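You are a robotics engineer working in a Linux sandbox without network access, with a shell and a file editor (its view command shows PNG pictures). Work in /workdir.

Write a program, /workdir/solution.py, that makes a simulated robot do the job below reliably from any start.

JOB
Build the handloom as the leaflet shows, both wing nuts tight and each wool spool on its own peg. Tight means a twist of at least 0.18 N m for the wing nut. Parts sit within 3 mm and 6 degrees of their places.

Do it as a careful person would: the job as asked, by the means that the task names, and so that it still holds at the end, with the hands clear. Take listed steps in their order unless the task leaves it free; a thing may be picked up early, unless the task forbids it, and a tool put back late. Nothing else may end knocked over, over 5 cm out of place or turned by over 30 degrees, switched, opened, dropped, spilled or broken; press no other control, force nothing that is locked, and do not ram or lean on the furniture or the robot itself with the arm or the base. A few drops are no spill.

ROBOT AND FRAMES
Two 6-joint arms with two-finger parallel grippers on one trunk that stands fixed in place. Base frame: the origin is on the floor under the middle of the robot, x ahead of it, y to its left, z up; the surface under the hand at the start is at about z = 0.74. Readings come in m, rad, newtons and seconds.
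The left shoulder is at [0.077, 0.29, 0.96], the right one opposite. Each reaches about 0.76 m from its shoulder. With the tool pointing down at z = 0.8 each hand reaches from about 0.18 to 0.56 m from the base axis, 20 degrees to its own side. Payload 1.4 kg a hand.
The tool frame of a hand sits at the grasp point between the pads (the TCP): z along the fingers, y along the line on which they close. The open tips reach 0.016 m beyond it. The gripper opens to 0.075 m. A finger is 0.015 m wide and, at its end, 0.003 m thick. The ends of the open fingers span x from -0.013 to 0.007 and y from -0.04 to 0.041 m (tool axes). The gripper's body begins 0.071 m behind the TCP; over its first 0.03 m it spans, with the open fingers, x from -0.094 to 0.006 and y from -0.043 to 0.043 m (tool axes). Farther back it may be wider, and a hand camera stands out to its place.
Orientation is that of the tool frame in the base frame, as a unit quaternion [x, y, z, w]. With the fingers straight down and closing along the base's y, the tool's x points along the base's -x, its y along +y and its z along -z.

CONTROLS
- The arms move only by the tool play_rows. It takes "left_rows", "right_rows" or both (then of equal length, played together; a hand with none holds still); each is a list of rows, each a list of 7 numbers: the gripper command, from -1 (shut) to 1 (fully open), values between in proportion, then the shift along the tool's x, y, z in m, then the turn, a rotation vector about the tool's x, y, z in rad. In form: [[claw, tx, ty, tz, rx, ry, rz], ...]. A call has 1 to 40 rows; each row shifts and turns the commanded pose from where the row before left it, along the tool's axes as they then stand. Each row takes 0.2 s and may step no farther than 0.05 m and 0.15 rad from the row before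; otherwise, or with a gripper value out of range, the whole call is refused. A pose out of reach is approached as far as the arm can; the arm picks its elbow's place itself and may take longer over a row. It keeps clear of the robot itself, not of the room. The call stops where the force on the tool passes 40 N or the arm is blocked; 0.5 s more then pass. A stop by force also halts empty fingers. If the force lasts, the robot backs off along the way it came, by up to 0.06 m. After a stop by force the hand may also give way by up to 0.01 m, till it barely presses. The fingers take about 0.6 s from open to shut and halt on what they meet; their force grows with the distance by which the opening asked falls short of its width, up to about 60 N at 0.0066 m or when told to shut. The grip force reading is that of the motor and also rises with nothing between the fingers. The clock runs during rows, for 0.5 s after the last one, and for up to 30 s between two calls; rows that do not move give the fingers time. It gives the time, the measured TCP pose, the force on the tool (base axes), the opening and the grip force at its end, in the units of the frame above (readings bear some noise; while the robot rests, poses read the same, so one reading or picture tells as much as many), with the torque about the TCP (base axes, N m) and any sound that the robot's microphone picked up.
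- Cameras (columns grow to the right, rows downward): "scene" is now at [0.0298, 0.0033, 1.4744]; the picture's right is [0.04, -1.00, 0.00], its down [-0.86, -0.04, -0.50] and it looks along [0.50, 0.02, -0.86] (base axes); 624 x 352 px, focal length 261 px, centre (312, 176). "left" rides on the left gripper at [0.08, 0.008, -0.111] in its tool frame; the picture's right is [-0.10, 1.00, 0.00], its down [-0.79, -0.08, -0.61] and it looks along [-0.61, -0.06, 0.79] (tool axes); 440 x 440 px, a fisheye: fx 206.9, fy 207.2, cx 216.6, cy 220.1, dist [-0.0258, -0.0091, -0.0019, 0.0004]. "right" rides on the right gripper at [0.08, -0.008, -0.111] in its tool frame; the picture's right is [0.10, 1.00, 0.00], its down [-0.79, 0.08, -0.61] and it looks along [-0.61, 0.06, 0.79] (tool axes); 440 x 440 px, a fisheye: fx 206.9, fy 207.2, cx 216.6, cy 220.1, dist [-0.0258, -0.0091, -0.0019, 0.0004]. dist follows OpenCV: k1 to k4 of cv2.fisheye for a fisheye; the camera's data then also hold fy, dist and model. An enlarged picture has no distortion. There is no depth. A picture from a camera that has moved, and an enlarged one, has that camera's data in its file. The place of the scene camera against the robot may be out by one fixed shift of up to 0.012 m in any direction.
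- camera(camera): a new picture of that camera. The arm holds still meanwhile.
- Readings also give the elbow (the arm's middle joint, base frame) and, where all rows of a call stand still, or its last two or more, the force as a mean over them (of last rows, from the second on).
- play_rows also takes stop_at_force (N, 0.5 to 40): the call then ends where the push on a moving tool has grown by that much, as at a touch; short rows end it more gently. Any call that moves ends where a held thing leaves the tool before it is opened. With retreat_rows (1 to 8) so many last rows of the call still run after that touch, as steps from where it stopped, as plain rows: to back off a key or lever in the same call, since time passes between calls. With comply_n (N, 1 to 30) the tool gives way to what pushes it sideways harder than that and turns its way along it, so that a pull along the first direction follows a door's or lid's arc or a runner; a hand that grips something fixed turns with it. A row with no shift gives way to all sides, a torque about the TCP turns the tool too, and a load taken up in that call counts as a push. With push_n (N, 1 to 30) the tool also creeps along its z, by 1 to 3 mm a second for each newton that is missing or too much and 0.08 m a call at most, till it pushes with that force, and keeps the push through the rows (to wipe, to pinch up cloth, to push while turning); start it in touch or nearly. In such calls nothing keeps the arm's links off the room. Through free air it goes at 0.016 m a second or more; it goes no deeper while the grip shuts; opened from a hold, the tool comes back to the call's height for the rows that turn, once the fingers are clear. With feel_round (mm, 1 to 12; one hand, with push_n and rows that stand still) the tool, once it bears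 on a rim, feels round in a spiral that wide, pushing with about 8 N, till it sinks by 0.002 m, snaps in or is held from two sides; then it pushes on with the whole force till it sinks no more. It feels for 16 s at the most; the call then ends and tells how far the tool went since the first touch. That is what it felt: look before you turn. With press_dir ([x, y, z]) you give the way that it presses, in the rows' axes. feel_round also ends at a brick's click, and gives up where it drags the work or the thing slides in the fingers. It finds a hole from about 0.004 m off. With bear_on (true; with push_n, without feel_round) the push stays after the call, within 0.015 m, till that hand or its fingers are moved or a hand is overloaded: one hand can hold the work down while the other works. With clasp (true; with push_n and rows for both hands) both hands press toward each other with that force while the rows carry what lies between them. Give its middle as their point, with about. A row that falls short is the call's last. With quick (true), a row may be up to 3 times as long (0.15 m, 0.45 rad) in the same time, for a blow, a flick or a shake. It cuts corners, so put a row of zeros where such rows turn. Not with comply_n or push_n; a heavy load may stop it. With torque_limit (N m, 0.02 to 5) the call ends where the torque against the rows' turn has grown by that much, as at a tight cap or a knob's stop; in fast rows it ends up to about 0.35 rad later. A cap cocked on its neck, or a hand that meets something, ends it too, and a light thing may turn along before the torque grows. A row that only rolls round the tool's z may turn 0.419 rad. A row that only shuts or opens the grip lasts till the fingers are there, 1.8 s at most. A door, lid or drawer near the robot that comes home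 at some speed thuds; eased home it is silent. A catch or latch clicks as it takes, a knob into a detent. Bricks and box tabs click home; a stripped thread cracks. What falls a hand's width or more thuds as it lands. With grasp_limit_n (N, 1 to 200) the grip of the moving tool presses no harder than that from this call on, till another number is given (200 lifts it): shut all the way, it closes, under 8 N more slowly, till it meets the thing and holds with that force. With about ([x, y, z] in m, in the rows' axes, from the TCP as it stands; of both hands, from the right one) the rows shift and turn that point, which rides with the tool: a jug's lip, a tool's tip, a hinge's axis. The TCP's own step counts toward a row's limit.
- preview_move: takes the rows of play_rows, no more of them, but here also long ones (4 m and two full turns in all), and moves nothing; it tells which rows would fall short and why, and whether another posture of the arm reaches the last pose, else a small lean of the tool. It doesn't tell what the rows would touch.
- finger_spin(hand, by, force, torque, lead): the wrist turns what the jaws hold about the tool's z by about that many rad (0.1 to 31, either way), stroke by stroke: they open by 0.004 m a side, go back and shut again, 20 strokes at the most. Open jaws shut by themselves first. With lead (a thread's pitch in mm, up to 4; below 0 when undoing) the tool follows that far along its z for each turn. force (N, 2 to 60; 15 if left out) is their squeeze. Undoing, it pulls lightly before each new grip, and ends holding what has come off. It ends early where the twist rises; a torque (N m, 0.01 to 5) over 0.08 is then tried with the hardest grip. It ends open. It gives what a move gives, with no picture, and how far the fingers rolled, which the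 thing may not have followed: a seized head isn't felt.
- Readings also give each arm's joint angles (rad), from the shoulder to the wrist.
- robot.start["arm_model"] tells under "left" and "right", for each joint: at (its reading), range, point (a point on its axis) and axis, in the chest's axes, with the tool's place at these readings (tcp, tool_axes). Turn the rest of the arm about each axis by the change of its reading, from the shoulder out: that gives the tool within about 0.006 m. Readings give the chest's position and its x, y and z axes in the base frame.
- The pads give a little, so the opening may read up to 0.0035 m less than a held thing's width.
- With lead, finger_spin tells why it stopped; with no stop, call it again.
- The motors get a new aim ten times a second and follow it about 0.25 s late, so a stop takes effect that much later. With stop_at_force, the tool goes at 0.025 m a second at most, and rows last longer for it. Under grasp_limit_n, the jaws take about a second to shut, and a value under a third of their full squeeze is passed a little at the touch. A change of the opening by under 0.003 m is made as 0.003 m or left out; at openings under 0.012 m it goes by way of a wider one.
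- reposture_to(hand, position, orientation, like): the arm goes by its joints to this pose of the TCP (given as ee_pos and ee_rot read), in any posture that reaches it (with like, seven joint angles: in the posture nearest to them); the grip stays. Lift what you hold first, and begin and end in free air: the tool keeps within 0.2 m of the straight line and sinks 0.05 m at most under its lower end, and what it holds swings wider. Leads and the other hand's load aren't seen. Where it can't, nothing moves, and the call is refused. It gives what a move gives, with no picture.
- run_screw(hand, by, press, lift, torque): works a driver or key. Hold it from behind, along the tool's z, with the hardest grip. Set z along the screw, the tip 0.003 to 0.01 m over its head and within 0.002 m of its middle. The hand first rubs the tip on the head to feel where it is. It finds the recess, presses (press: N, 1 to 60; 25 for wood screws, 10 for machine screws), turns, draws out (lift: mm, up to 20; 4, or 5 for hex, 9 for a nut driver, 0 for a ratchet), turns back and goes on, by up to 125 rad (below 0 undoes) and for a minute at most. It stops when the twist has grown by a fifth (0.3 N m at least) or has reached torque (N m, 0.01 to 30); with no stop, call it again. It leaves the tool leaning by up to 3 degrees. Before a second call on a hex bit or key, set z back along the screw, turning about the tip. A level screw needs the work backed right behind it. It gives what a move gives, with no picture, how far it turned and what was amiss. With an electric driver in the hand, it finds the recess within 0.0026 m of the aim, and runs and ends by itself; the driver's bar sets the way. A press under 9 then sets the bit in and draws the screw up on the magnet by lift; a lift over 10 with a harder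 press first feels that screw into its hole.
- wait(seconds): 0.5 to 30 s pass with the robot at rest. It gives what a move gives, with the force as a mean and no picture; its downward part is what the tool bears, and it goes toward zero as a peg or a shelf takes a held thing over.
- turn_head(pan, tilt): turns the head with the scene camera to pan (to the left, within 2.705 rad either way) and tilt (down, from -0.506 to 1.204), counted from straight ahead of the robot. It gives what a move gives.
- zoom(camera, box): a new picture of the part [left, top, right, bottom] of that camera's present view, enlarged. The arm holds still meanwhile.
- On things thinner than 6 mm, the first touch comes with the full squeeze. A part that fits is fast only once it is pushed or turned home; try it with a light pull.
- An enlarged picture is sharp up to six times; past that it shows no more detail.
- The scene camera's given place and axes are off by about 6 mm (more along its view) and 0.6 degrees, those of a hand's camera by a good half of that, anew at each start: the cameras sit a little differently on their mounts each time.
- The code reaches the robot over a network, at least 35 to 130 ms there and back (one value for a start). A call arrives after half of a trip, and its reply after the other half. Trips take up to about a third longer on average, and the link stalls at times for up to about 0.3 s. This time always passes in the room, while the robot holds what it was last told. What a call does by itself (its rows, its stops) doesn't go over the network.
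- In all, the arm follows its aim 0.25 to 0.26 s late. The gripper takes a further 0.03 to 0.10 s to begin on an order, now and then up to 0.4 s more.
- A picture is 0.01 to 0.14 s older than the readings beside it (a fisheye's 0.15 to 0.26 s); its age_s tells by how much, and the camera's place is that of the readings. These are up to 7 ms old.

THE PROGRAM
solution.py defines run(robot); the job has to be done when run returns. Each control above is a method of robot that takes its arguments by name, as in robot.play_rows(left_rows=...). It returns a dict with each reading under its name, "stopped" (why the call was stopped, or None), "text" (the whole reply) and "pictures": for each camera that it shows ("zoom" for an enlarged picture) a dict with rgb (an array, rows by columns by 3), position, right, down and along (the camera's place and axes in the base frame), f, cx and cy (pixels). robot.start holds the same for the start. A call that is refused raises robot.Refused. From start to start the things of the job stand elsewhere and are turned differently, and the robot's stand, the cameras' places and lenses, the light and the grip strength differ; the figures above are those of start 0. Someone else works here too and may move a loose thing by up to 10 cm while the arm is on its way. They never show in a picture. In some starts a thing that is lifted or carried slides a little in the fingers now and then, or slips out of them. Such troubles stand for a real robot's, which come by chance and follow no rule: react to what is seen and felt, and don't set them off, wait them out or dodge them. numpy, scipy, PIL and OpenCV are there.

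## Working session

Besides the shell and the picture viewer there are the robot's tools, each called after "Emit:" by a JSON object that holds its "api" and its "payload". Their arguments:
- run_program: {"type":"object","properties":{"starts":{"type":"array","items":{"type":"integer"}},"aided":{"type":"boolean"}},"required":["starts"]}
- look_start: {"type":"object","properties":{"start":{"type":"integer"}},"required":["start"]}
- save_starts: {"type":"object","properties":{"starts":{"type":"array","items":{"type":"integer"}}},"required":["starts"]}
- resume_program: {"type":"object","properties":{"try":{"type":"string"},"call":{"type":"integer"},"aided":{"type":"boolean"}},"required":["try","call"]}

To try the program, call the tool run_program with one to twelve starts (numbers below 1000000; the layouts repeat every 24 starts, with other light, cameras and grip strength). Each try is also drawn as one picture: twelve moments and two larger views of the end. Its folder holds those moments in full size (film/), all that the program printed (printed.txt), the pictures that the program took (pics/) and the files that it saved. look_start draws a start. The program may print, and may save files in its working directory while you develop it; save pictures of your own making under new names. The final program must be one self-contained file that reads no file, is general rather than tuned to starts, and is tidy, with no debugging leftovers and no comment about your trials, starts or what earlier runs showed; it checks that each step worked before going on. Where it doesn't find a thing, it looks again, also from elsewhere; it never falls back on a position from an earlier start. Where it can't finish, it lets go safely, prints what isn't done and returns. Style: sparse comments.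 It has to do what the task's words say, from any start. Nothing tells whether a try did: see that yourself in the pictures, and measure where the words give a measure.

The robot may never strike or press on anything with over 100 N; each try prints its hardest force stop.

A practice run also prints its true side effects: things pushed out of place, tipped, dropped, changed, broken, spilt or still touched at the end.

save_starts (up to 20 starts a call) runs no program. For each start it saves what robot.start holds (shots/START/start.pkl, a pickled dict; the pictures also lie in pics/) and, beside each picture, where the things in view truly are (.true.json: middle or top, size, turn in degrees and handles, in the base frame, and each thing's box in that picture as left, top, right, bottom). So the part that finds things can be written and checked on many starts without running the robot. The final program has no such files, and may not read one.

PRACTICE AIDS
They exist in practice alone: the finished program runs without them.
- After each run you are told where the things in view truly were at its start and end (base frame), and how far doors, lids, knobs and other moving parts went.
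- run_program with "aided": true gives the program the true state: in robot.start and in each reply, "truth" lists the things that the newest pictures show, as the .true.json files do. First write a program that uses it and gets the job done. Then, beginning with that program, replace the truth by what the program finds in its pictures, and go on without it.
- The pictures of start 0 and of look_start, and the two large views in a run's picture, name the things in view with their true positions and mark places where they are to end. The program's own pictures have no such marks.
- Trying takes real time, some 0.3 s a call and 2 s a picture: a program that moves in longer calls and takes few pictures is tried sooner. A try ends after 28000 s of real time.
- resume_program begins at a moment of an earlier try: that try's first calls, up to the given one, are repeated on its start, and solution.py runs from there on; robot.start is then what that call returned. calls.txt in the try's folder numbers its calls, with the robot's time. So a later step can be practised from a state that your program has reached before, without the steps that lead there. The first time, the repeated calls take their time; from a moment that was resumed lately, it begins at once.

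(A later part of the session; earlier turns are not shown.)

Emit:
{"api": "run_program", "payload": {"starts": [24,25,26,29,30,33,34,39,42,43,46,47], "aided": true}}

```text
start 24: the program ran to its end; ended at 2176 s after 1380 calls; force stops 0; side effects: none; picture: runs/038_start24/film.png
truly, at the start (base frame, m): loom post middle [0.454, -0.19, 0.846], turned -90.0 degrees; forked bracket middle [0.488, 0.185, 0.756], turned -136.0 degrees; loom post middle [0.526, -0.19, 0.846], turned -90.0 degrees; forked bracket middle [0.446, 0.342, 0.756], turned 96.0 degrees; thick lower beam middle [0.528, 0.01, 0.765], turned -90.0 degrees; heddle rod middle [0.405, -0.309, 0.761], turned 0.0 degrees; dark top beam middle [0.458, 0.01, 0.762], turned -90.0 degrees; red wool spool middle [0.417, 0.285, 0.771], turned -95.0 degrees; blue wool spool middle [0.287, 0.35, 0.771], turned 112.0 degrees; cream wool spool middle [0.527, 0.345, 0.771], turned -81.0 degrees; orange wool spool middle [0.316, 0.278, 0.771], turned 155.0 degrees; wing nut middle [0.269, -0.184, 0.756], turned 97.0 degrees; wing nut middle [0.337, -0.199, 0.756], turned -147.0 degrees; loom base middle [0.33, 0.01, 0.774], turned -90.0 degrees; blue tray middle [0.405, 0.01, 0.753], turned -90.0 degrees; loom leaflet middle [0.71, 0.019, 0.873], turned -91.0 degrees
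truly, at the end (base frame, m): loom post middle [0.371, -0.087, 0.851], turned -2.0 degrees; forked bracket middle [0.354, -0.086, 0.867], turned -92.0 degrees; loom post middle [0.374, 0.113, 0.851], turned -92.0 degrees; forked bracket middle [0.357, 0.113, 0.867], turned -92.0 degrees; thick lower beam middle [0.372, 0.013, 0.799], turned -91.0 degrees; heddle rod middle [0.337, 0.013, 0.87], turned 89.0 degrees; dark top beam middle [0.373, 0.014, 0.93], turned -91.0 degrees; red wool spool middle [0.288, 0.114, 0.797], turned -81.0 degrees; blue wool spool middle [0.287, 0.047, 0.797], turned 78.0 degrees; cream wool spool middle [0.286, -0.019, 0.797], turned -148.0 degrees; orange wool spool middle [0.285, -0.085, 0.797], turned 170.0 degrees; wing nut middle [0.371, -0.087, 0.948], turned 158.0 degrees; wing nut middle [0.374, 0.113, 0.948], turned -93.0 degrees
[] 2 1380

start 25: the program ran to its end; ended at 2217 s after 1432 calls; force stops 0; side effects: none; picture: runs/038_start25/film.png
truly, at the start (base frame, m): loom post middle [0.554, -0.29, 0.846], turned -90.0 degrees; forked bracket middle [0.589, 0.097, 0.756], turned -88.0 degrees; loom post middle [0.626, -0.29, 0.846], turned -90.0 degrees; forked bracket middle [0.584, 0.197, 0.756], turned 89.0 degrees; thick lower beam middle [0.628, -0.09, 0.765], turned -90.0 degrees; heddle rod middle [0.505, -0.409, 0.761], turned 0.0 degrees; dark top beam middle [0.558, -0.09, 0.762], turned -90.0 degrees; red wool spool middle [0.454, 0.093, 0.771], turned -155.0 degrees; blue wool spool middle [0.359, 0.108, 0.771], turned 104.0 degrees; cream wool spool middle [0.354, 0.222, 0.771], turned -59.0 degrees; orange wool spool middle [0.497, 0.256, 0.771], turned 134.0 degrees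; wing nut middle [0.503, -0.32, 0.756], turned -28.0 degrees; wing nut middle [0.482, -0.51, 0.75], turned 68.0 degrees
truly, at the end (base frame, m): loom post middle [0.49, 0.011, 0.851], turned -97.0 degrees; forked bracket middle [0.453, -0.186, 0.867], turned -97.0 degrees; loom post middle [0.47, -0.188, 0.851], turned -97.0 degrees; forked bracket middle [0.473, 0.013, 0.867], turned -97.0 degrees; thick lower beam middle [0.48, -0.088, 0.799], turned -96.0 degrees; heddle rod middle [0.444, -0.085, 0.87], turned 84.0 degrees; dark top beam middle [0.48, -0.088, 0.93], turned -96.0 degrees; red wool spool middle [0.404, 0.019, 0.797], turned -140.0 degrees; blue wool spool middle [0.398, -0.048, 0.797], turned 65.0 degrees; cream wool spool middle [0.391, -0.113, 0.797], turned -118.0 degrees; orange wool spool middle [0.384, -0.179, 0.797], turned 119.0 degrees; wing nut middle [0.49, 0.011, 0.948], turned -39.0 degrees; wing nut middle [0.47, -0.188, 0.948], turned 45.0 degrees
[] 4 1432

start 26: the program ran to its end; ended at 2132 s after 1332 calls; force stops 0; side effects: none; picture: runs/038_start26/film.png
truly, at the start (base frame, m): loom post middle [0.504, -0.24, 0.846], turned -90.0 degrees; forked bracket middle [0.357, 0.291, 0.756], turned -88.0 degrees; loom post middle [0.576, -0.24, 0.846], turned -90.0 degrees; forked bracket middle [0.586, 0.277, 0.756], turned 84.0 degrees; thick lower beam middle [0.578, -0.04, 0.765], turned -90.0 degrees; heddle rod middle [0.455, -0.359, 0.761], turned 0.0 degrees; dark top beam middle [0.508, -0.04, 0.762], turned -90.0 degrees; red wool spool middle [0.559, 0.171, 0.771], turned -108.0 degrees; blue wool spool middle [0.369, 0.204, 0.771], turned 172.0 degrees; cream wool spool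 middle [0.453, 0.184, 0.771], turned -150.0 degrees; orange wool spool middle [0.259, 0.166, 0.765], turned 146.0 degrees; wing nut middle [0.308, -0.284, 0.756], turned -46.0 degrees; wing nut middle [0.582, -0.308, 0.756], turned 109.0 degrees; loom base middle [0.38, -0.04, 0.774], turned -90.0 degrees; blue tray middle [0.455, -0.04, 0.753], turned -90.0 degrees
truly, at the end (base frame, m): loom post middle [0.404, -0.137, 0.851], turned -96.0 degrees; forked bracket middle [0.387, -0.135, 0.867], turned -96.0 degrees; loom post middle [0.419, 0.062, 0.851], turned -95.0 degrees; forked bracket middle [0.402, 0.062, 0.867], turned -95.0 degrees; thick lower beam middle [0.412, -0.038, 0.799], turned -95.0 degrees; heddle rod middle [0.376, -0.034, 0.87], turned 86.0 degrees; dark top beam middle [0.412, -0.038, 0.93], turned -94.0 degrees; red wool spool middle [0.334, 0.068, 0.797], turned 22.0 degrees; blue wool spool middle [0.328, 0.001, 0.797], turned -44.0 degrees; cream wool spool middle [0.323, -0.064, 0.797], turned -20.0 degrees; orange wool spool middle [0.318, -0.13, 0.797], turned -31.0 degrees; wing nut middle [0.404, -0.137, 0.948], turned -31.0 degrees; wing nut middle [0.419, 0.061, 0.948], turned 153.0 degrees
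[] 3 1332

start 29: the program ran to its end; ended at 2308 s after 1293 calls; force stops 0; side effects: lm nut1 on the floor; picture: runs/038_start29/film.png
truly, at the start (base frame, m): loom post middle [0.504, -0.19, 0.846], turned -90.0 degrees; forked bracket middle [0.507, 0.215, 0.756], turned 175.0 degrees; loom post middle [0.576, -0.19, 0.846], turned -90.0 degrees; forked bracket middle [0.367, 0.334, 0.756], turned -170.0 degrees; thick lower beam middle [0.578, 0.01, 0.765], turned -90.0 degrees; heddle rod middle [0.455, -0.309, 0.761], turned 0.0 degrees; dark top beam middle [0.508, 0.01, 0.762], turned -90.0 degrees; red wool spool middle [0.381, 0.231, 0.771], turned -159.0 degrees; blue wool spool middle [0.261, 0.204, 0.765], turned -117.0 degrees; cream wool spool middle [0.311, 0.306, 0.771], turned 180.0 degrees; orange wool spool middle [0.261, -0.05, 0.765], turned 113.0 degrees; wing nut middle [0.344, -0.176, 0.756], turned -170.0 degrees; wing nut middle [0.25, -0.176, 0.75], turned 81.0 degrees; loom base middle [0.38, 0.01, 0.774], turned -90.0 degrees; blue tray middle [0.455, 0.01, 0.753], turned -90.0 degrees
truly, at the end (base frame, m): loom post middle [0.42, 0.11, 0.851], turned 179.0 degrees; forked bracket middle [0.402, -0.089, 0.867], turned -90.0 degrees; loom post middle [0.419, -0.09, 0.851], turned -90.0 degrees; forked bracket middle [0.403, 0.11, 0.867], turned -91.0 degrees; thick lower beam middle [0.42, 0.01, 0.799], turned -90.0 degrees; heddle rod middle [0.384, 0.014, 0.87], turned 90.0 degrees; dark top beam middle [0.42, 0.011, 0.93], turned -90.0 degrees; red wool spool middle [0.381, 0.231, 0.771], turned -159.0 degrees; blue wool spool middle [0.261, 0.204, 0.765], turned -117.0 degrees; cream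 wool spool middle [0.311, 0.306, 0.771], turned 180.0 degrees; orange wool spool middle [0.261, -0.05, 0.765], turned 113.0 degrees; wing nut middle [0.42, 0.11, 0.948], turned 162.0 degrees; loom base middle [0.38, 0.01, 0.774], turned -90.0 degrees; blue tray middle [0.455, 0.01, 0.753], turned -90.0 degrees; loom leaflet middle [0.773, -0.008, 0.873], turned -94.0 degrees
giving up: the nut is not where it was
['right wing nut', 'red spool', 'blue spool', 'cream spool', 'orange spool'] 13 1293

start 30: the program ran to its end; ended at 2212 s after 1412 calls; force stops 0; side effects: none; picture: runs/038_start30/film.png
truly, at the start (base frame, m): loom post middle [0.504, -0.34, 0.846], turned -90.0 degrees; forked bracket middle [0.537, 0.047, 0.756], turned 77.0 degrees; loom post middle [0.576, -0.34, 0.846], turned -90.0 degrees; forked bracket middle [0.504, 0.19, 0.756], turned -173.0 degrees; thick lower beam middle [0.578, -0.14, 0.765], turned -90.0 degrees; heddle rod middle [0.455, -0.459, 0.761], turned 0.0 degrees; dark top beam middle [0.508, -0.14, 0.762], turned -90.0 degrees; red wool spool middle [0.429, 0.193, 0.771], turned 25.0 degrees; blue wool spool middle [0.404, 0.05, 0.771], turned 157.0 degrees; cream wool spool middle [0.371, 0.117, 0.771], turned -176.0 degrees; orange wool spool middle [0.53, 0.113, 0.771], turned 81.0 degrees; wing nut middle [0.341, -0.592, 0.75], turned -123.0 degrees; wing nut middle [0.45, -0.413, 0.756], turned 127.0 degrees; loom base middle [0.38, -0.14, 0.774], turned -90.0 degrees; blue tray middle [0.455, -0.14, 0.753], turned -90.0 degrees; brass weight of 500 g middle [0.55, 0.65, 0.779], turned 90.0 degrees
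truly, at the end (base frame, m): loom post middle [0.421, -0.24, 0.851], turned -91.0 degrees; forked bracket middle [0.404, -0.24, 0.867], turned -91.0 degrees; loom post middle [0.421, -0.04, 0.851], turned -91.0 degrees; forked bracket middle [0.404, -0.04, 0.867], turned -91.0 degrees; thick lower beam middle [0.421, -0.14, 0.799], turned -90.0 degrees; heddle rod middle [0.386, -0.142, 0.87], turned 90.0 degrees; dark top beam middle [0.421, -0.139, 0.93], turned -89.0 degrees; red wool spool middle [0.335, -0.041, 0.797], turned -178.0 degrees; blue wool spool middle [0.336, -0.107, 0.797], turned 143.0 degrees; cream wool spool middle [0.336, -0.173, 0.797], turned -176.0 degrees; orange wool spool middle [0.336, -0.239, 0.797], turned 135.0 degrees; wing nut middle [0.421, -0.04, 0.948], turned -34.0 degrees; wing nut middle [0.421, -0.24, 0.948], turned 109.0 degrees
[] 2 1412

start 33: the program ran to its end; ended at 1562 s after 1007 calls; force stops 1, the hardest at 41 N; side effects: lm nut0 is still touched; picture: runs/038_start33/film.png
truly, at the start (base frame, m): loom post middle [0.504, -0.24, 0.846], turned -90.0 degrees; forked bracket middle [0.564, 0.297, 0.756], turned -99.0 degrees; loom post middle [0.576, -0.24, 0.846], turned -90.0 degrees; forked bracket middle [0.492, 0.277, 0.756], turned 171.0 degrees; thick lower beam middle [0.578, -0.04, 0.765], turned -90.0 degrees; heddle rod middle [0.455, -0.359, 0.761], turned 0.0 degrees; dark top beam middle [0.508, -0.04, 0.762], turned -90.0 degrees; red wool spool middle [0.314, 0.242, 0.771], turned 145.0 degrees; blue wool spool middle [0.459, 0.154, 0.771], turned -158.0 degrees; cream wool spool middle [0.433, 0.306, 0.771], turned -17.0 degrees; orange wool spool middle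 [0.703, 0.231, 0.765], turned 99.0 degrees; wing nut middle [0.432, -0.503, 0.75], turned -14.0 degrees; wing nut middle [0.264, -0.243, 0.75], turned -45.0 degrees; loom base middle [0.38, -0.04, 0.774], turned -90.0 degrees; blue tray middle [0.455, -0.04, 0.753], turned -90.0 degrees
truly, at the end (base frame, m): loom post middle [0.42, -0.14, 0.851], turned -90.0 degrees; forked bracket middle [0.403, -0.14, 0.867], turned -90.0 degrees; loom post middle [0.421, 0.06, 0.851], turned -92.0 degrees; forked bracket middle [0.403, 0.06, 0.867], turned -91.0 degrees; thick lower beam middle [0.421, -0.039, 0.799], turned -90.0 degrees; heddle rod middle [0.385, -0.038, 0.87], turned 90.0 degrees; dark top beam middle [0.42, -0.039, 0.93], turned -91.0 degrees; red wool spool middle [0.314, 0.242, 0.771], turned 145.0 degrees; blue wool spool middle [0.459, 0.154, 0.771], turned -158.0 degrees; cream wool spool middle [0.433, 0.306, 0.771], turned -17.0 degrees; orange wool spool middle [0.703, 0.231, 0.765], turned 99.0 degrees; wing nut middle [0.122, -0.614, 0.969], turned -68.0 degrees; wing nut middle [0.421, 0.06, 0.948], turned -46.0 degrees
giving up: no place to set the nut down
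['right wing nut', 'red spool', 'blue spool', 'cream spool', 'orange spool'] 15 1007

start 34: the program ran to its end; ended at 2130 s after 1371 calls; force stops 0; side effects: none; picture: runs/038_start34/film.png
truly, at the start (base frame, m): loom post middle [0.454, -0.19, 0.846], turned -90.0 degrees; forked bracket middle [0.396, 0.303, 0.756], turned 2.0 degrees; loom post middle [0.526, -0.19, 0.846], turned -90.0 degrees; forked bracket middle [0.468, 0.318, 0.756], turned 175.0 degrees; thick lower beam middle [0.528, 0.01, 0.765], turned -90.0 degrees; heddle rod middle [0.405, -0.309, 0.761], turned 0.0 degrees; dark top beam middle [0.458, 0.01, 0.762], turned -90.0 degrees; red wool spool middle [0.397, 0.402, 0.765], turned -58.0 degrees; blue wool spool middle [0.269, 0.272, 0.771], turned 65.0 degrees; cream wool spool middle [0.295, 0.349, 0.771], turned 176.0 degrees; orange wool spool middle [0.536, 0.264, 0.771], turned 147.0 degrees; wing nut middle [0.295, -0.214, 0.756], turned -175.0 degrees; wing nut middle [0.207, -0.234, 0.75], turned -68.0 degrees; loom base middle [0.33, 0.01, 0.774], turned -90.0 degrees; blue tray middle [0.405, 0.01, 0.753], turned -90.0 degrees; loom leaflet middle [0.708, 0.027, 0.873], turned -90.0 degrees
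truly, at the end (base frame, m): loom post middle [0.369, -0.09, 0.851], turned -92.0 degrees; forked bracket middle [0.352, -0.089, 0.867], turned -92.0 degrees; loom post middle [0.37, 0.11, 0.851], turned -1.0 degrees; forked bracket middle [0.353, 0.11, 0.867], turned -91.0 degrees; thick lower beam middle [0.37, 0.011, 0.799], turned -90.0 degrees; heddle rod middle [0.334, 0.011, 0.87], turned 90.0 degrees; dark top beam middle [0.37, 0.009, 0.93], turned -90.0 degrees; red wool spool middle [0.284, 0.109, 0.797], turned 92.0 degrees; blue wool spool middle [0.284, 0.044, 0.797], turned 49.0 degrees; cream wool spool middle [0.284, -0.023, 0.797], turned 48.0 degrees; orange wool spool middle [0.284, -0.089, 0.797], turned 83.0 degrees; wing nut middle [0.369, -0.09, 0.948], turned 145.0 degrees; wing nut middle [0.37, 0.11, 0.948], turned -4.0 degrees
[] 3 1371

start 39: the program ran to its end; ended at 2261 s after 1450 calls; force stops 0; side effects: none; picture: runs/038_start39/film.png
truly, at the start (base frame, m): loom post middle [0.504, -0.29, 0.846], turned -90.0 degrees; forked bracket middle [0.562, 0.102, 0.756], turned 174.0 degrees; loom post middle [0.576, -0.29, 0.846], turned -90.0 degrees; forked bracket middle [0.59, 0.186, 0.756], turned -90.0 degrees; thick lower beam middle [0.578, -0.09, 0.765], turned -90.0 degrees; heddle rod middle [0.455, -0.409, 0.761], turned 0.0 degrees; dark top beam middle [0.508, -0.09, 0.762], turned -90.0 degrees; red wool spool middle [0.475, 0.145, 0.771], turned -23.0 degrees; blue wool spool middle [0.26, 0.231, 0.765], turned -129.0 degrees; cream wool spool middle [0.352, 0.175, 0.771], turned -176.0 degrees; orange wool spool middle [0.507, 0.087, 0.771], turned -171.0 degrees; wing nut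 middle [0.36, -0.311, 0.756], turned 131.0 degrees; wing nut middle [0.26, -0.292, 0.75], turned 32.0 degrees; loom base middle [0.38, -0.09, 0.774], turned -90.0 degrees; blue tray middle [0.455, -0.09, 0.753], turned -90.0 degrees; loom leaflet middle [0.762, -0.11, 0.873], turned -92.0 degrees
truly, at the end (base frame, m): loom post middle [0.418, -0.19, 0.851], turned -92.0 degrees; forked bracket middle [0.401, -0.189, 0.867], turned -92.0 degrees; loom post middle [0.42, 0.01, 0.851], turned -92.0 degrees; forked bracket middle [0.403, 0.01, 0.867], turned -92.0 degrees; thick lower beam middle [0.42, -0.09, 0.799], turned -90.0 degrees; heddle rod middle [0.384, -0.09, 0.87], turned 89.0 degrees; dark top beam middle [0.42, -0.09, 0.93], turned -90.0 degrees; red wool spool middle [0.334, 0.01, 0.797], turned 133.0 degrees; blue wool spool middle [0.333, -0.056, 0.797], turned 65.0 degrees; cream wool spool middle [0.333, -0.122, 0.797], turned -5.0 degrees; orange wool spool middle [0.333, -0.188, 0.797], turned -97.0 degrees; wing nut middle [0.42, 0.01, 0.948], turned 163.0 degrees; wing nut middle [0.418, -0.19, 0.948], turned 131.0 degrees
[] 2 1450

start 42: the program ran to its end; ended at 2413 s after 1510 calls; force stops 0; side effects: none; picture: runs/038_start42/film.png
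truly, at the start (base frame, m): loom post middle [0.454, -0.34, 0.846], turned -90.0 degrees; forked bracket middle [0.468, 0.051, 0.756], turned 53.0 degrees; loom post middle [0.526, -0.34, 0.846], turned -90.0 degrees; forked bracket middle [0.496, 0.194, 0.756], turned 126.0 degrees; thick lower beam middle [0.528, -0.14, 0.765], turned -90.0 degrees; heddle rod middle [0.405, -0.459, 0.761], turned 0.0 degrees; dark top beam middle [0.458, -0.14, 0.762], turned -90.0 degrees; red wool spool middle [0.348, 0.164, 0.771], turned -180.0 degrees; blue wool spool middle [0.556, 0.022, 0.771], turned 29.0 degrees; cream wool spool middle [0.281, 0.074, 0.771], turned 100.0 degrees; orange wool spool middle [0.624, 0.165, 0.765], turned -136.0 degrees; wing nut middle [0.211, -0.094, 0.75], turned 50.0 degrees; wing nut middle [0.357, -0.603, 0.75], turned -80.0 degrees; loom base middle [0.33, -0.14, 0.774], turned -90.0 degrees; blue tray middle [0.405, -0.14, 0.753], turned -90.0 degrees; brass weight of 500 g middle [0.5, 0.65, 0.779], turned 90.0 degrees
truly, at the end (base frame, m): loom post middle [0.371, -0.041, 0.851], turned -90.0 degrees; forked bracket middle [0.353, -0.239, 0.867], turned -91.0 degrees; loom post middle [0.37, -0.24, 0.851], turned 179.0 degrees; forked bracket middle [0.354, -0.041, 0.867], turned -90.0 degrees; thick lower beam middle [0.371, -0.141, 0.799], turned -90.0 degrees; heddle rod middle [0.335, -0.14, 0.87], turned 90.0 degrees; dark top beam middle [0.371, -0.14, 0.93], turned -90.0 degrees; red wool spool middle [0.285, -0.042, 0.797], turned -148.0 degrees; blue wool spool middle [0.284, -0.107, 0.797], turned 48.0 degrees; cream wool spool middle [0.284, -0.174, 0.797], turned 146.0 degrees; orange wool spool middle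 [0.284, -0.24, 0.797], turned -162.0 degrees; wing nut middle [0.37, -0.24, 0.948], turned 137.0 degrees; wing nut middle [0.371, -0.041, 0.948], turned -20.0 degrees; brass weight of 500 g middle [0.5, 0.65, 0.779], turned 90.0 degrees
[] 6 1510

start 43: the program ran to its end; ended at 2286 s after 1473 calls; force stops 0; side effects: none; picture: runs/038_start43/film.png
truly, at the start (base frame, m): loom post middle [0.554, -0.24, 0.846], turned -90.0 degrees; forked bracket middle [0.635, 0.178, 0.756], turned -42.0 degrees; loom post middle [0.626, -0.24, 0.846], turned -90.0 degrees; forked bracket middle [0.535, 0.153, 0.756], turned 76.0 degrees; thick lower beam middle [0.624, -0.019, 0.765], turned -91.0 degrees; heddle rod middle [0.505, -0.359, 0.761], turned 0.0 degrees; dark top beam middle [0.558, -0.04, 0.762], turned -90.0 degrees; red wool spool middle [0.531, 0.223, 0.771], turned 174.0 degrees; blue wool spool middle [0.471, 0.213, 0.771], turned 3.0 degrees; cream wool spool middle [0.453, 0.278, 0.771], turned 11.0 degrees; orange wool spool middle [0.376, 0.206, 0.771], turned -113.0 degrees; wing nut middle [0.303, -0.273, 0.75], turned 89.0 degrees; loom base middle [0.43, -0.04, 0.774], turned -90.0 degrees; blue tray middle [0.505, -0.04, 0.753], turned -90.0 degrees
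truly, at the end (base frame, m): loom post middle [0.47, 0.06, 0.851], turned -91.0 degrees; forked bracket middle [0.452, -0.139, 0.867], turned -92.0 degrees; loom post middle [0.469, -0.14, 0.851], turned -92.0 degrees; forked bracket middle [0.453, 0.061, 0.867], turned -91.0 degrees; thick lower beam middle [0.47, -0.039, 0.799], turned -90.0 degrees; heddle rod middle [0.434, -0.037, 0.87], turned 90.0 degrees; dark top beam middle [0.471, -0.039, 0.93], turned -90.0 degrees; red wool spool middle [0.384, 0.06, 0.797], turned -55.0 degrees; blue wool spool middle [0.384, -0.006, 0.797], turned 21.0 degrees; cream wool spool middle [0.383, -0.072, 0.797], turned 137.0 degrees; orange wool spool middle [0.384, -0.139, 0.797], turned -108.0 degrees; wing nut middle [0.469, -0.14, 0.948], turned 115.0 degrees; wing nut middle [0.47, 0.06, 0.948], turned -167.0 degrees
[] 2 1473

start 46: the program ran to its end; ended at 2224 s after 1420 calls; force stops 0; side effects: none; picture: runs/038_start46/film.png
truly, at the start (base frame, m): loom post middle [0.454, -0.24, 0.846], turned -90.0 degrees; forked bracket middle [0.473, 0.176, 0.756], turned -180.0 degrees; loom post middle [0.526, -0.24, 0.846], turned -90.0 degrees; forked bracket middle [0.48, 0.264, 0.756], turned 75.0 degrees; thick lower beam middle [0.528, -0.04, 0.765], turned -90.0 degrees; heddle rod middle [0.405, -0.359, 0.761], turned 0.0 degrees; dark top beam middle [0.458, -0.04, 0.762], turned -90.0 degrees; red wool spool middle [0.211, 0.245, 0.765], turned -120.0 degrees; blue wool spool middle [0.208, -0.023, 0.765], turned 146.0 degrees; cream wool spool middle [0.278, 0.299, 0.771], turned -38.0 degrees; orange wool spool middle [0.409, 0.156, 0.771], turned 74.0 degrees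; wing nut middle [0.413, -0.306, 0.756], turned 164.0 degrees; wing nut middle [0.287, -0.225, 0.756], turned 162.0 degrees; loom base middle [0.33, -0.04, 0.774], turned -90.0 degrees; blue tray middle [0.405, -0.04, 0.753], turned -90.0 degrees
truly, at the end (base frame, m): loom post middle [0.37, -0.139, 0.851], turned -91.0 degrees; forked bracket middle [0.353, -0.139, 0.867], turned -91.0 degrees; loom post middle [0.37, 0.06, 0.851], turned -91.0 degrees; forked bracket middle [0.353, 0.06, 0.867], turned -91.0 degrees; thick lower beam middle [0.371, -0.04, 0.799], turned -90.0 degrees; heddle rod middle [0.334, -0.039, 0.87], turned 90.0 degrees; dark top beam middle [0.371, -0.039, 0.93], turned -90.0 degrees; red wool spool middle [0.285, 0.06, 0.797], turned 169.0 degrees; blue wool spool middle [0.285, -0.006, 0.797], turned 61.0 degrees; cream wool spool middle [0.284, -0.073, 0.797], turned -164.0 degrees; orange wool spool middle [0.284, -0.139, 0.797], turned 87.0 degrees; wing nut middle [0.37, 0.06, 0.948], turned 152.0 degrees; wing nut middle [0.37, -0.139, 0.948], turned 149.0 degrees
[] 1 1420

start 47: the program ran to its end; ended at 2016 s after 637 calls; force stops 0; side effects: none; picture: runs/038_start47/film.png
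truly, at the start (base frame, m): loom post middle [0.504, -0.34, 0.846], turned -90.0 degrees; forked bracket middle [0.586, 0.059, 0.756], turned -27.0 degrees; loom post middle [0.576, -0.34, 0.846], turned -90.0 degrees; forked bracket middle [0.497, 0.119, 0.756], turned 28.0 degrees; thick lower beam middle [0.578, -0.14, 0.765], turned -90.0 degrees; heddle rod middle [0.455, -0.459, 0.761], turned 0.0 degrees; dark top beam middle [0.508, -0.14, 0.762], turned -90.0 degrees; red wool spool middle [0.682, 0.117, 0.765], turned 104.0 degrees; blue wool spool middle [0.341, 0.186, 0.771], turned -173.0 degrees; cream wool spool middle [0.406, 0.205, 0.771], turned 88.0 degrees; orange wool spool middle [0.319, 0.12, 0.771], turned 134.0 degrees; wing nut middle [0.314, -0.337, 0.756], turned 79.0 degrees; wing nut middle [0.513, -0.392, 0.756], turned 43.0 degrees; loom base middle [0.38, -0.14, 0.774], turned -90.0 degrees; blue tray middle [0.455, -0.14, 0.753], turned -90.0 degrees
truly, at the end (base frame, m): loom post middle [0.42, -0.24, 0.851], turned -90.0 degrees; forked bracket middle [0.528, 0.027, 0.756], turned -30.0 degrees; loom post middle [0.42, -0.04, 0.851], turned -90.0 degrees; forked bracket middle [0.497, 0.119, 0.756], turned 28.0 degrees; thick lower beam middle [0.547, -0.142, 0.771], turned -91.0 degrees; heddle rod middle [0.455, -0.459, 0.761], turned 0.0 degrees; dark top beam middle [0.507, -0.139, 0.762], turned -90.0 degrees; red wool spool middle [0.682, 0.117, 0.765], turned 104.0 degrees; blue wool spool middle [0.341, 0.186, 0.771], turned -173.0 degrees; cream wool spool middle [0.406, 0.205, 0.771], turned 88.0 degrees; orange wool spool middle [0.319, 0.12, 0.771], turned 134.0 degrees; wing nut middle [0.314, -0.337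, 0.756], turned 79.0 degrees; wing nut middle [0.513, -0.392, 0.756], turned 43.0 degrees; loom base middle [0.38, -0.14, 0.774], turned -90.0 degrees; blue tray middle [0.455, -0.14, 0.753], turned -90.0 degrees; loom leaflet middle [0.766, -0.166, 0.873], turned -85.0 degrees
giving up: the lower beam is not in its seat
['lower beam', 'right bracket', 'left bracket', 'heddle rod', 'top beam', 'left wing nut', 'right wing nut', 'red spool', 'blue spool', 'cream spool', 'orange spool'] 12 637
```

```bash
cd /workdir; for d in runs/038_*; do echo "== $d"; grep -hE "inject |SETBACK|STOPPED|Traceback" $d/log.txt | cut -c1-110 | head -18; done
```

```text
== runs/038_start24
3 inject ['right post']
127 SETBACK right post the right arm fell short: injected slip
1117 SETBACK heddle rod the heddle rod is not in its seat
== runs/038_start25
3 inject ['right wing nut']
825 SETBACK right wing nut the right arm fell short: injected slip
883 SETBACK right wing nut the nut is not in the fingers
904 SETBACK right wing nut the nut is not in the fingers
1249 SETBACK red spool something has been moved
== runs/038_start26
3 inject ['right wing nut']
246 SETBACK right bracket something has been moved
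826 SETBACK right wing nut the nut is not where it was
853 SETBACK right wing nut the right arm fell short: injected slip
== runs/038_start29
3 inject ['right wing nut']
48 SETBACK left post the post is not where it was
808 SETBACK right wing nut the right arm fell short: injected slip
828 SETBACK right wing nut the nut is not where it was
902 SETBACK right wing nut the right wing nut is not to be found
921 SETBACK right wing nut the nut is not where it was
995 SETBACK right wing nut the right wing nut is not to be found
1014 SETBACK right wing nut the nut is not where it was
1088 SETBACK right wing nut the right wing nut is not to be found
1107 SETBACK right wing nut the nut is not where it was
1181 SETBACK right wing nut the right wing nut is not to be found
1200 SETBACK right wing nut the nut is not where it was
1274 SETBACK right wing nut the right wing nut is not to be found
1293 SETBACK right wing nut the nut is not where it was
== runs/038_start30
3 inject ['left bracket']
319 SETBACK left bracket the bracket is not where it was
352 SETBACK left bracket the left arm fell short: injected slip
== runs/038_start33
3 inject ['left wing nut']
213 SETBACK right bracket something has been moved
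240 STOPPED play_rows stopped in row 8 (left hand): the held thing left the tool; the commanded pose is now th
240 SETBACK right bracket the left arm fell short: stopped in row 8 (left hand): the held thing left the tool;
498 SETBACK left wing nut the right arm fell short: injected slip
858 SETBACK right wing nut the right hand does not come to its place
922 STOPPED play_rows stopped in row 1 (right hand): the force on the tool passed its limit at 41 N (the readi
925 SETBACK right wing nut no place to set the nut down
935 SETBACK right wing nut no place to set the nut down
943 SETBACK right wing nut no place to set the nut down
951 SETBACK right wing nut no place to set the nut down
959 SETBACK right wing nut no place to set the nut down
967 SETBACK right wing nut no place to set the nut down
975 SETBACK right wing nut no place to set the nut down
983 SETBACK right wing nut no place to set the nut down
991 SETBACK right wing nut no place to set the nut down
999 SETBACK right wing nut no place to set the nut down
1007 SETBACK right wing nut no place to set the nut down
== runs/038_start34
3 inject ['left wing nut']
441 SETBACK left wing nut the left arm fell short: injected slip
824 SETBACK right wing nut the nut is not where it was
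1146 SETBACK heddle rod the heddle rod is not in its seat
== runs/038_start39
3 inject ['right bracket']
250 SETBACK right bracket the left arm fell short: injected slip
1245 SETBACK right wing nut the nut is not where it was
== runs/038_start42
3 inject ['left post']
51 SETBACK left post the right arm fell short: injected slip
152 SETBACK right post something has been moved
1291 SETBACK red spool the red spool is not where it was
1304 SETBACK red spool something has been moved
1397 SETBACK blue spool out of the left arm's reach
1455 SETBACK orange spool the orange spool is not where it was
== runs/038_start43
3 inject ['left wing nut']
550 SETBACK left wing nut the right arm fell short: injected slip
1136 STOPPED play_rows stopped in row 4 (right hand): the held thing left the tool; the commanded pose is now 
1136 SETBACK right wing nut the right arm fell short: stopped in row 4 (right hand): the held thing left the t
== runs/038_start46
3 inject ['right wing nut']
855 SETBACK right wing nut the right arm fell short: injected slip
== runs/038_start47
3 inject ['lower beam']
121 SETBACK lower beam something has been moved
147 SETBACK lower beam the left arm fell short: injected slip
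225 SETBACK lower beam the lower beam is not to be found
245 SETBACK lower beam the lower beam is not in its seat
323 SETBACK lower beam the lower beam is not to be found
343 SETBACK lower beam the lower beam is not in its seat
420 SETBACK lower beam the lower beam is not to be found
440 SETBACK lower beam the lower beam is not in its seat
517 SETBACK lower beam the lower beam is not to be found
537 SETBACK lower beam the lower beam is not in its seat
617 SETBACK lower beam the lower beam is not to be found
637 SETBACK lower beam the lower beam is not in its seat
```

```bash
cd /workdir; for d in runs/038_*; do echo -n "${d: -2}: "; grep -hE "RODTRUE|plan (left wing|right wing|heddle|red|top)" $d/log.txt | awk '{ if ($2=="RODTRUE") printf "%s ", $3; else printf "[%s%s] ", substr($3,1,1), substr($4,1,1)}'; echo; done; wc -l /tmp/p3.out; grep -E "FAIL|other" /tmp/p3.out
```

```text
24: [hr] -1.0 [tb] -1.8 -1.0 [lw] -1.8 -0.8 -1.0 -2.0 -1.0 -1.3 -1.5 -1.0 -0.5 -1.0 -0.5 -0.0 -1.0 -0.0 -0.3 -0.0 0.7 -0.0 -0.5 -0.0 0.5 1.0 -0.0 1.0 0.5 1.0 0.5 0.8 1.0 -0.0 0.5 1.0 0.5 1.0 0.5 2.0 1.0 2.0 1.0 1.5 2.0 1.0 1.8 1.5 2.0 1.5 2.0 1.5 2.0 1.5 2.0 1.8 2.0 2.5 3.0 1.8 2.0 3.0 2.0 2.5 3.0 2.8 3.0 2.5 3.0 2.5 3.0 2.5 3.0 2.5 4.0 3.0 4.0 3.0 4.0 3.5 3.0 4.0 [rw] 4.2 4.0 4.2 4.0 4.2 4.0 4.2 4.0 4.2 4.0 4.2 4.0 3.5 3.7 4.0 4.2 4.0 3.5 4.2 3.7 4.0 4.2 4.0 4.2 4.0 3.5 3.7 4.0 4.2 4.0 4.2 4.0 4.2 4.0 4.2 4.0 3.5 4.2 4.0 4.2 4.0 3.5 3.7 4.0 3.5 4.2 4.0 3.7 4.2 4.0 4.2 4.0 3.5 4.0 4.2 4.0 3.8 4.0 3.8 4.0 3.8 4.0 [hr] 3.0 1.0 -0.0 [rs] 0.5 -0.5 
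25: [hr] -2.2 -2.0 [tb] [lw] -1.8 -2.5 -2.0 -1.0 -2.0 -2.2 -2.0 -1.0 -2.0 -1.0 -1.2 -1.0 -1.2 -1.0 -1.2 -1.0 0.0 -0.2 -1.2 0.0 [rw] [rw] [rw] [rw] -1.0 [rw] -0.5 0.0 -0.5 0.2 0.0 -0.5 -0.8 -1.0 0.0 -1.0 -0.8 0.0 -1.0 0.0 -1.0 0.0 -1.0 0.0 -1.0 -0.8 0.0 0.2 0.0 -0.2 0.0 -0.2 0.0 -0.5 0.0 0.2 0.0 0.2 0.0 -0.2 0.0 -0.5 0.0 -0.2 0.0 -0.2 0.0 -0.8 0.0 0.2 0.0 0.2 0.0 -0.2 0.0 -0.2 -0.3 0.2 -0.1 -0.0 -0.1 [rs] [rs] 
26: [hr] -3.0 [tb] [lw] -2.5 -2.0 -2.7 -2.5 -2.2 -2.0 -2.5 -1.8 -2.5 -2.0 -2.5 -2.0 -2.5 -2.0 -1.5 -2.0 -1.0 -1.5 -1.0 -1.5 -1.0 -1.7 -1.0 -1.2 -1.5 -1.0 -2.0 -1.0 -2.5 -2.0 -2.2 -1.2 -1.0 -1.7 -1.5 -1.0 -1.7 -1.5 -1.0 -1.2 -0.7 -1.5 -1.2 -1.7 -0.7 -1.7 -1.5 -1.2 -1.0 -1.5 -1.0 -1.2 -1.5 -2.0 -1.0 -1.2 -1.0 -1.5 -1.0 -1.2 -1.0 -1.5 -0.5 -0.7 -0.5 -1.0 -1.2 -1.0 -0.5 -1.0 -1.5 -0.5 0.0 -1.2 -1.0 -0.5 0.0 -1.0 0.0 -0.5 -0.7 -0.5 0.0 -0.7 -1.4 -1.2 -0.9 -1.2 -1.7 -0.7 -0.4 -0.5 -0.4 0.0 -0.4 0.4 -0.2 0.5 0.6 -0.3 [rw] [rw] -0.2 [rw] -0.3 0.3 -0.4 0.5 0.6 0.5 0.6 1.2 1.0 1.1 1.0 0.7 0.5 0.6 0.5 0.6 1.1 0.7 -0.4 0.5 0.6 0.5 0.6 1.1 0.6 0.5 0.6 0.5 0.6 0.5 0.6 0.7 0.5 0.7 0.6 0.7 0.5 0.6 0.7 0.6 0.7 0.6 0.8 0.6 0.8 0.6 0.8 0.7 0.8 0.7 0.8 0.7 0.6 0.7 0.6 0.8 0.7 0.8 0.7 0.8 0.6 0.7 [rs] 0.8 
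29: [hr] -2.7 -2.0 -1.9 -1.4 -1.0 [tb] [lw] -0.3 -1.0 -0.5 -1.0 -0.3 -0.8 -1.0 -0.3 -1.0 -0.3 -1.0 -0.5 -1.0 -0.3 -0.5 -1.0 -0.3 -1.0 -0.3 -1.0 -0.5 -1.0 -0.3 -0.5 -1.0 -0.5 -1.0 -0.3 -0.5 -1.0 -0.5 -0.0 -0.3 -0.5 -1.0 -0.5 -0.3 0.5 -0.0 -0.2 0.3 -0.0 1.0 -0.0 1.0 0.8 1.0 0.8 1.3 1.5 1.0 2.0 1.3 1.8 2.0 1.8 2.3 2.5 2.0 3.0 2.8 3.3 3.5 2.5 3.0 3.8 2.8 3.3 3.5 4.0 3.8 4.3 4.5 4.0 5.0 4.8 4.3 4.6 3.8 [rw] 
30: [hr] -2.0 -1.3 -1.0 -2.0 -3.0 [tb] [lw] -2.0 -1.8 -2.2 -2.0 -2.2 -1.2 -2.0 -2.2 -1.5 -1.0 -1.2 -1.0 -1.2 -1.0 -1.2 -1.0 -1.2 -1.0 -1.2 -1.0 -1.5 -1.0 -1.2 -0.7 -1.0 -1.5 -0.5 -1.0 -1.2 -1.7 -1.0 -1.2 -1.0 -1.2 -1.0 -0.0 -1.0 -1.2 -1.0 -1.2 -0.2 -1.0 -0.0 -1.0 -0.2 -1.0 -0.0 -1.0 -0.0 -0.7 -0.0 -1.0 -1.2 -1.0 -0.0 -0.2 -1.0 -0.2 -1.2 -0.7 -1.2 -0.0 -1.2 -0.2 -0.0 -0.2 -0.0 -0.2 -0.0 -0.2 -0.7 -0.0 -0.2 -1.2 -1.0 -0.2 -1.2 [rw] -0.7 -0.0 -0.2 -0.7 -1.0 -1.2 -0.7 -1.0 -1.2 -1.7 -1.0 -1.2 -1.0 -1.2 -1.0 -1.2 -1.0 -1.2 -1.0 -1.2 -1.0 -1.2 -1.0 -1.2 -1.0 -1.2 -0.2 -1.0 -1.2 -0.5 -0.8 -1.2 -1.0 -1.2 -1.0 -0.8 -1.2 -1.0 -1.2 -1.0 -1.2 -1.0 -0.8 -1.2 -1.0 -1.2 -1.0 -1.2 -1.0 -1.2 -1.0 -1.2 -1.0 -2.0 -1.0 -2.0 -1.2 -1.0 -1.2 -1.0 -1.2 -1.0 -1.8 -2.0 -2.2 -1.2 -1.0 -2.0 -2.2 -1.2 -2.0 -1.0 -1.2 -1.0 -1.2 -1.0 -1.8 -2.0 -1.8 -2.0 [rs] 
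33: [hr] -1.2 -1.0 [tb] [lw] [lw] [lw] 0.2 0.0 -0.2 0.0 -0.2 0.0 0.8 0.0 -0.2 0.0 1.0 0.5 0.8 1.0 1.2 1.8 2.0 0.8 1.0 1.8 2.0 1.8 2.0 1.0 2.0 1.0 2.0 1.8 1.3 1.8 0.8 2.0 1.0 2.0 1.0 2.0 1.0 1.8 0.8 2.0 1.0 0.8 1.8 1.0 1.8 2.0 1.8 2.0 1.0 0.8 1.8 0.8 1.0 2.0 1.0 0.8 1.8 2.0 1.8 2.0 [rw] [rw] [rw] 1.8 
34: [hr] -2.0 -0.7 -1.2 -2.2 -2.0 [tb] [lw] [lw] [lw] -2.2 -1.7 -2.0 -2.2 -2.0 -1.0 -1.5 -2.0 -2.2 -1.0 -2.0 -1.0 -1.5 -2.0 -1.0 -2.0 -1.5 -2.0 -1.0 -2.0 -1.0 -1.5 -1.0 -2.0 -1.0 -0.8 -2.0 -1.0 -2.0 -1.7 -2.0 -2.2 -2.0 -1.0 -2.0 -1.0 -2.0 -1.5 -2.0 -3.0 -2.5 -2.0 -3.0 -3.2 -2.0 -3.0 -2.0 -3.0 -2.0 -3.0 -2.2 -2.0 -3.0 -2.0 -2.5 -3.0 -2.0 -2.5 -3.0 -2.0 -3.0 -2.0 -2.5 -2.0 -2.5 -3.0 -3.2 -3.0 -3.5 -3.0 -2.5 -2.0 -2.2 -2.0 [rw] [rw] [rw] -2.2 -2.0 -1.2 -2.0 -1.2 -2.0 -1.2 -2.0 -1.2 -2.0 -1.0 -2.0 -1.0 -1.2 -1.0 -2.0 -1.5 -2.0 -2.2 -2.0 -2.2 -2.0 -2.2 -2.0 -2.2 -1.7 -2.0 -2.2 -2.0 -2.2 -1.7 -2.2 -2.0 -2.2 -3.2 -2.2 -2.0 -2.2 -2.0 -2.2 -2.0 -2.2 -2.0 -2.2 -1.2 -1.7 -2.2 -2.0 -2.2 [hr] -1.2 0.8 [rs] 
39: [hr] -3.0 -2.7 -2.2 -2.0 [tb] -1.5 -1.0 [lw] -2.2 -1.0 -1.2 -1.0 -1.2 -1.0 -1.5 -1.2 -1.0 -1.2 -1.0 -1.2 -1.0 -1.2 -1.0 -1.2 -0.5 -1.0 -0.8 -1.7 -1.0 -0.2 -0.5 -1.0 -1.2 -1.0 -1.2 -1.0 -0.7 -1.2 -1.0 -1.2 -1.0 -0.3 0.0 -0.5 -1.0 0.0 -0.5 -1.0 -1.2 -0.7 -0.5 -1.0 -1.2 -1.0 -0.5 -0.2 0.0 -1.0 0.0 -1.0 -0.2 -1.2 -1.0 0.0 -1.0 0.0 -0.5 -1.0 0.0 -1.0 -1.5 -1.0 -1.2 -1.0 -0.5 -1.0 -1.5 -1.0 -1.2 -0.5 -1.0 -0.5 -1.0 -0.5 0.0 -0.2 -1.2 -1.0 -0.5 0.0 0.5 1.0 0.8 1.2 1.4 1.0 0.8 1.3 1.5 2.0 [rw] [rw] 1.5 2.0 1.5 2.0 2.2 2.0 1.7 2.0 1.5 2.0 1.5 2.0 1.5 0.5 1.0 2.0 1.5 1.0 1.5 0.5 1.0 0.5 1.0 0.8 1.0 0.5 1.0 0.5 1.2 1.0 0.5 1.0 0.0 1.0 0.3 0.5 -0.5 0.0 0.5 -0.5 0.5 -0.5 0.0 0.5 -0.5 0.5 -0.5 0.0 -0.2 0.8 -0.5 -0.3 0.0 -0.4 -0.2 -0.4 [rs] -0.3 
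42: [hr] -2.2 -1.2 -1.0 [tb] [lw] -1.8 -1.0 -2.2 -1.0 -1.2 -1.0 -1.2 -1.0 -1.2 -1.0 -1.2 -1.0 -1.2 -0.5 -1.0 -1.2 -1.0 -1.2 -1.0 -1.2 -1.0 -0.0 -1.0 -0.0 -1.2 -0.0 -1.0 -0.0 -1.0 -0.0 -0.5 -0.0 -0.7 -0.2 -0.7 -0.8 -1.3 -0.4 -1.4 -1.3 -1.4 -0.0 -0.7 -0.9 -1.3 -0.4 -1.4 -0.4 -0.0 -0.7 -0.9 -0.2 -0.4 -0.9 -0.5 0.5 0.3 0.5 1.0 [rw] [rw] 1.5 1.0 1.5 1.0 1.3 1.5 0.8 1.0 0.8 0.3 -0.2 -0.0 1.0 -0.0 0.8 1.0 1.5 -0.2 -0.0 0.5 -0.0 0.5 0.3 0.5 0.3 0.5 0.3 -0.2 -0.0 -0.2 -0.0 -0.2 0.3 -0.2 -0.0 -0.2 0.3 -0.2 0.3 -0.2 0.3 -0.2 0.3 -0.2 0.3 0.5 0.3 [rs] [rs] [rs] 
43: [hr] -0.2 -1.2 -2.2 -1.0 [tb] [lw] [lw] -1.2 -1.0 0.0 -0.2 0.0 -0.2 0.5 -0.5 0.0 0.5 0.0 1.0 0.0 0.8 0.0 -0.2 0.0 0.5 0.0 -0.2 0.0 0.8 0.0 1.0 0.8 0.6 0.8 1.0 0.8 1.0 0.8 1.0 0.8 1.0 0.5 1.0 0.8 1.0 0.8 1.0 0.8 1.0 0.8 1.0 0.8 1.8 0.8 2.0 1.8 0.8 1.6 1.3 0.6 0.8 1.0 [rw] 2.0 2.5 3.0 3.5 2.5 2.0 2.5 2.3 3.0 2.5 2.8 2.5 3.2 2.3 2.2 3.0 2.5 2.7 3.0 2.8 3.0 2.5 2.8 3.0 2.5 2.0 3.0 3.5 3.3 3.0 2.5 3.1 3.0 2.5 1.5 3.0 2.5 2.3 2.5 2.3 3.0 2.5 2.0 2.7 2.5 2.3 2.1 2.0 1.5 2.0 1.5 2.3 1.3 2.0 1.5 1.3 2.3 2.0 0.8 2.3 2.5 2.3 2.5 2.3 1.3 2.3 1.3 2.3 1.3 2.0 1.8 2.8 1.3 2.5 2.3 2.8 1.8 2.8 2.3 [rs] 2.8 
46: [hr] 0.0 -1.0 -2.0 -1.0 [tb] [lw] -0.8 -1.0 -0.8 -1.0 0.0 -1.0 0.0 0.2 0.0 -1.0 0.0 -0.2 -0.5 0.0 -0.2 0.0 0.3 0.0 -0.2 0.0 -0.2 0.3 0.0 -0.2 0.0 -0.2 0.0 -0.2 0.0 -0.2 0.0 -0.2 0.0 1.0 0.0 1.0 0.8 1.0 0.0 1.0 0.8 -0.2 0.8 1.0 0.8 0.3 1.0 0.8 1.0 0.8 1.8 1.0 0.8 0.3 1.0 0.8 1.0 0.8 0.3 1.0 0.8 1.8 1.6 2.0 1.0 [rw] [rw] 0.5 1.0 2.0 1.0 1.2 1.0 0.5 1.0 0.5 1.0 0.8 1.0 0.8 0.3 0.8 1.0 0.8 1.0 0.8 0.5 1.0 0.5 0.3 0.5 1.2 1.0 0.8 1.0 0.5 0.3 0.5 0.7 0.5 1.0 0.5 0.7 0.5 1.0 0.5 1.0 0.5 0.7 1.0 0.5 1.0 1.5 0.5 0.3 0.5 0.3 0.5 0.3 [rs] 0.5 
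47: 
387 /tmp/p3.out
13 left bracket [711. 220.] [791. 196.] yaw -84 d 13 FAIL 3s
20 left bracket [723. 263.] [785. 332.] yaw -56 d 20 0.1 other 5s
11 orange spool [704. 215.] [780. 169.] yaw 122 d 20 FAIL 1s
```

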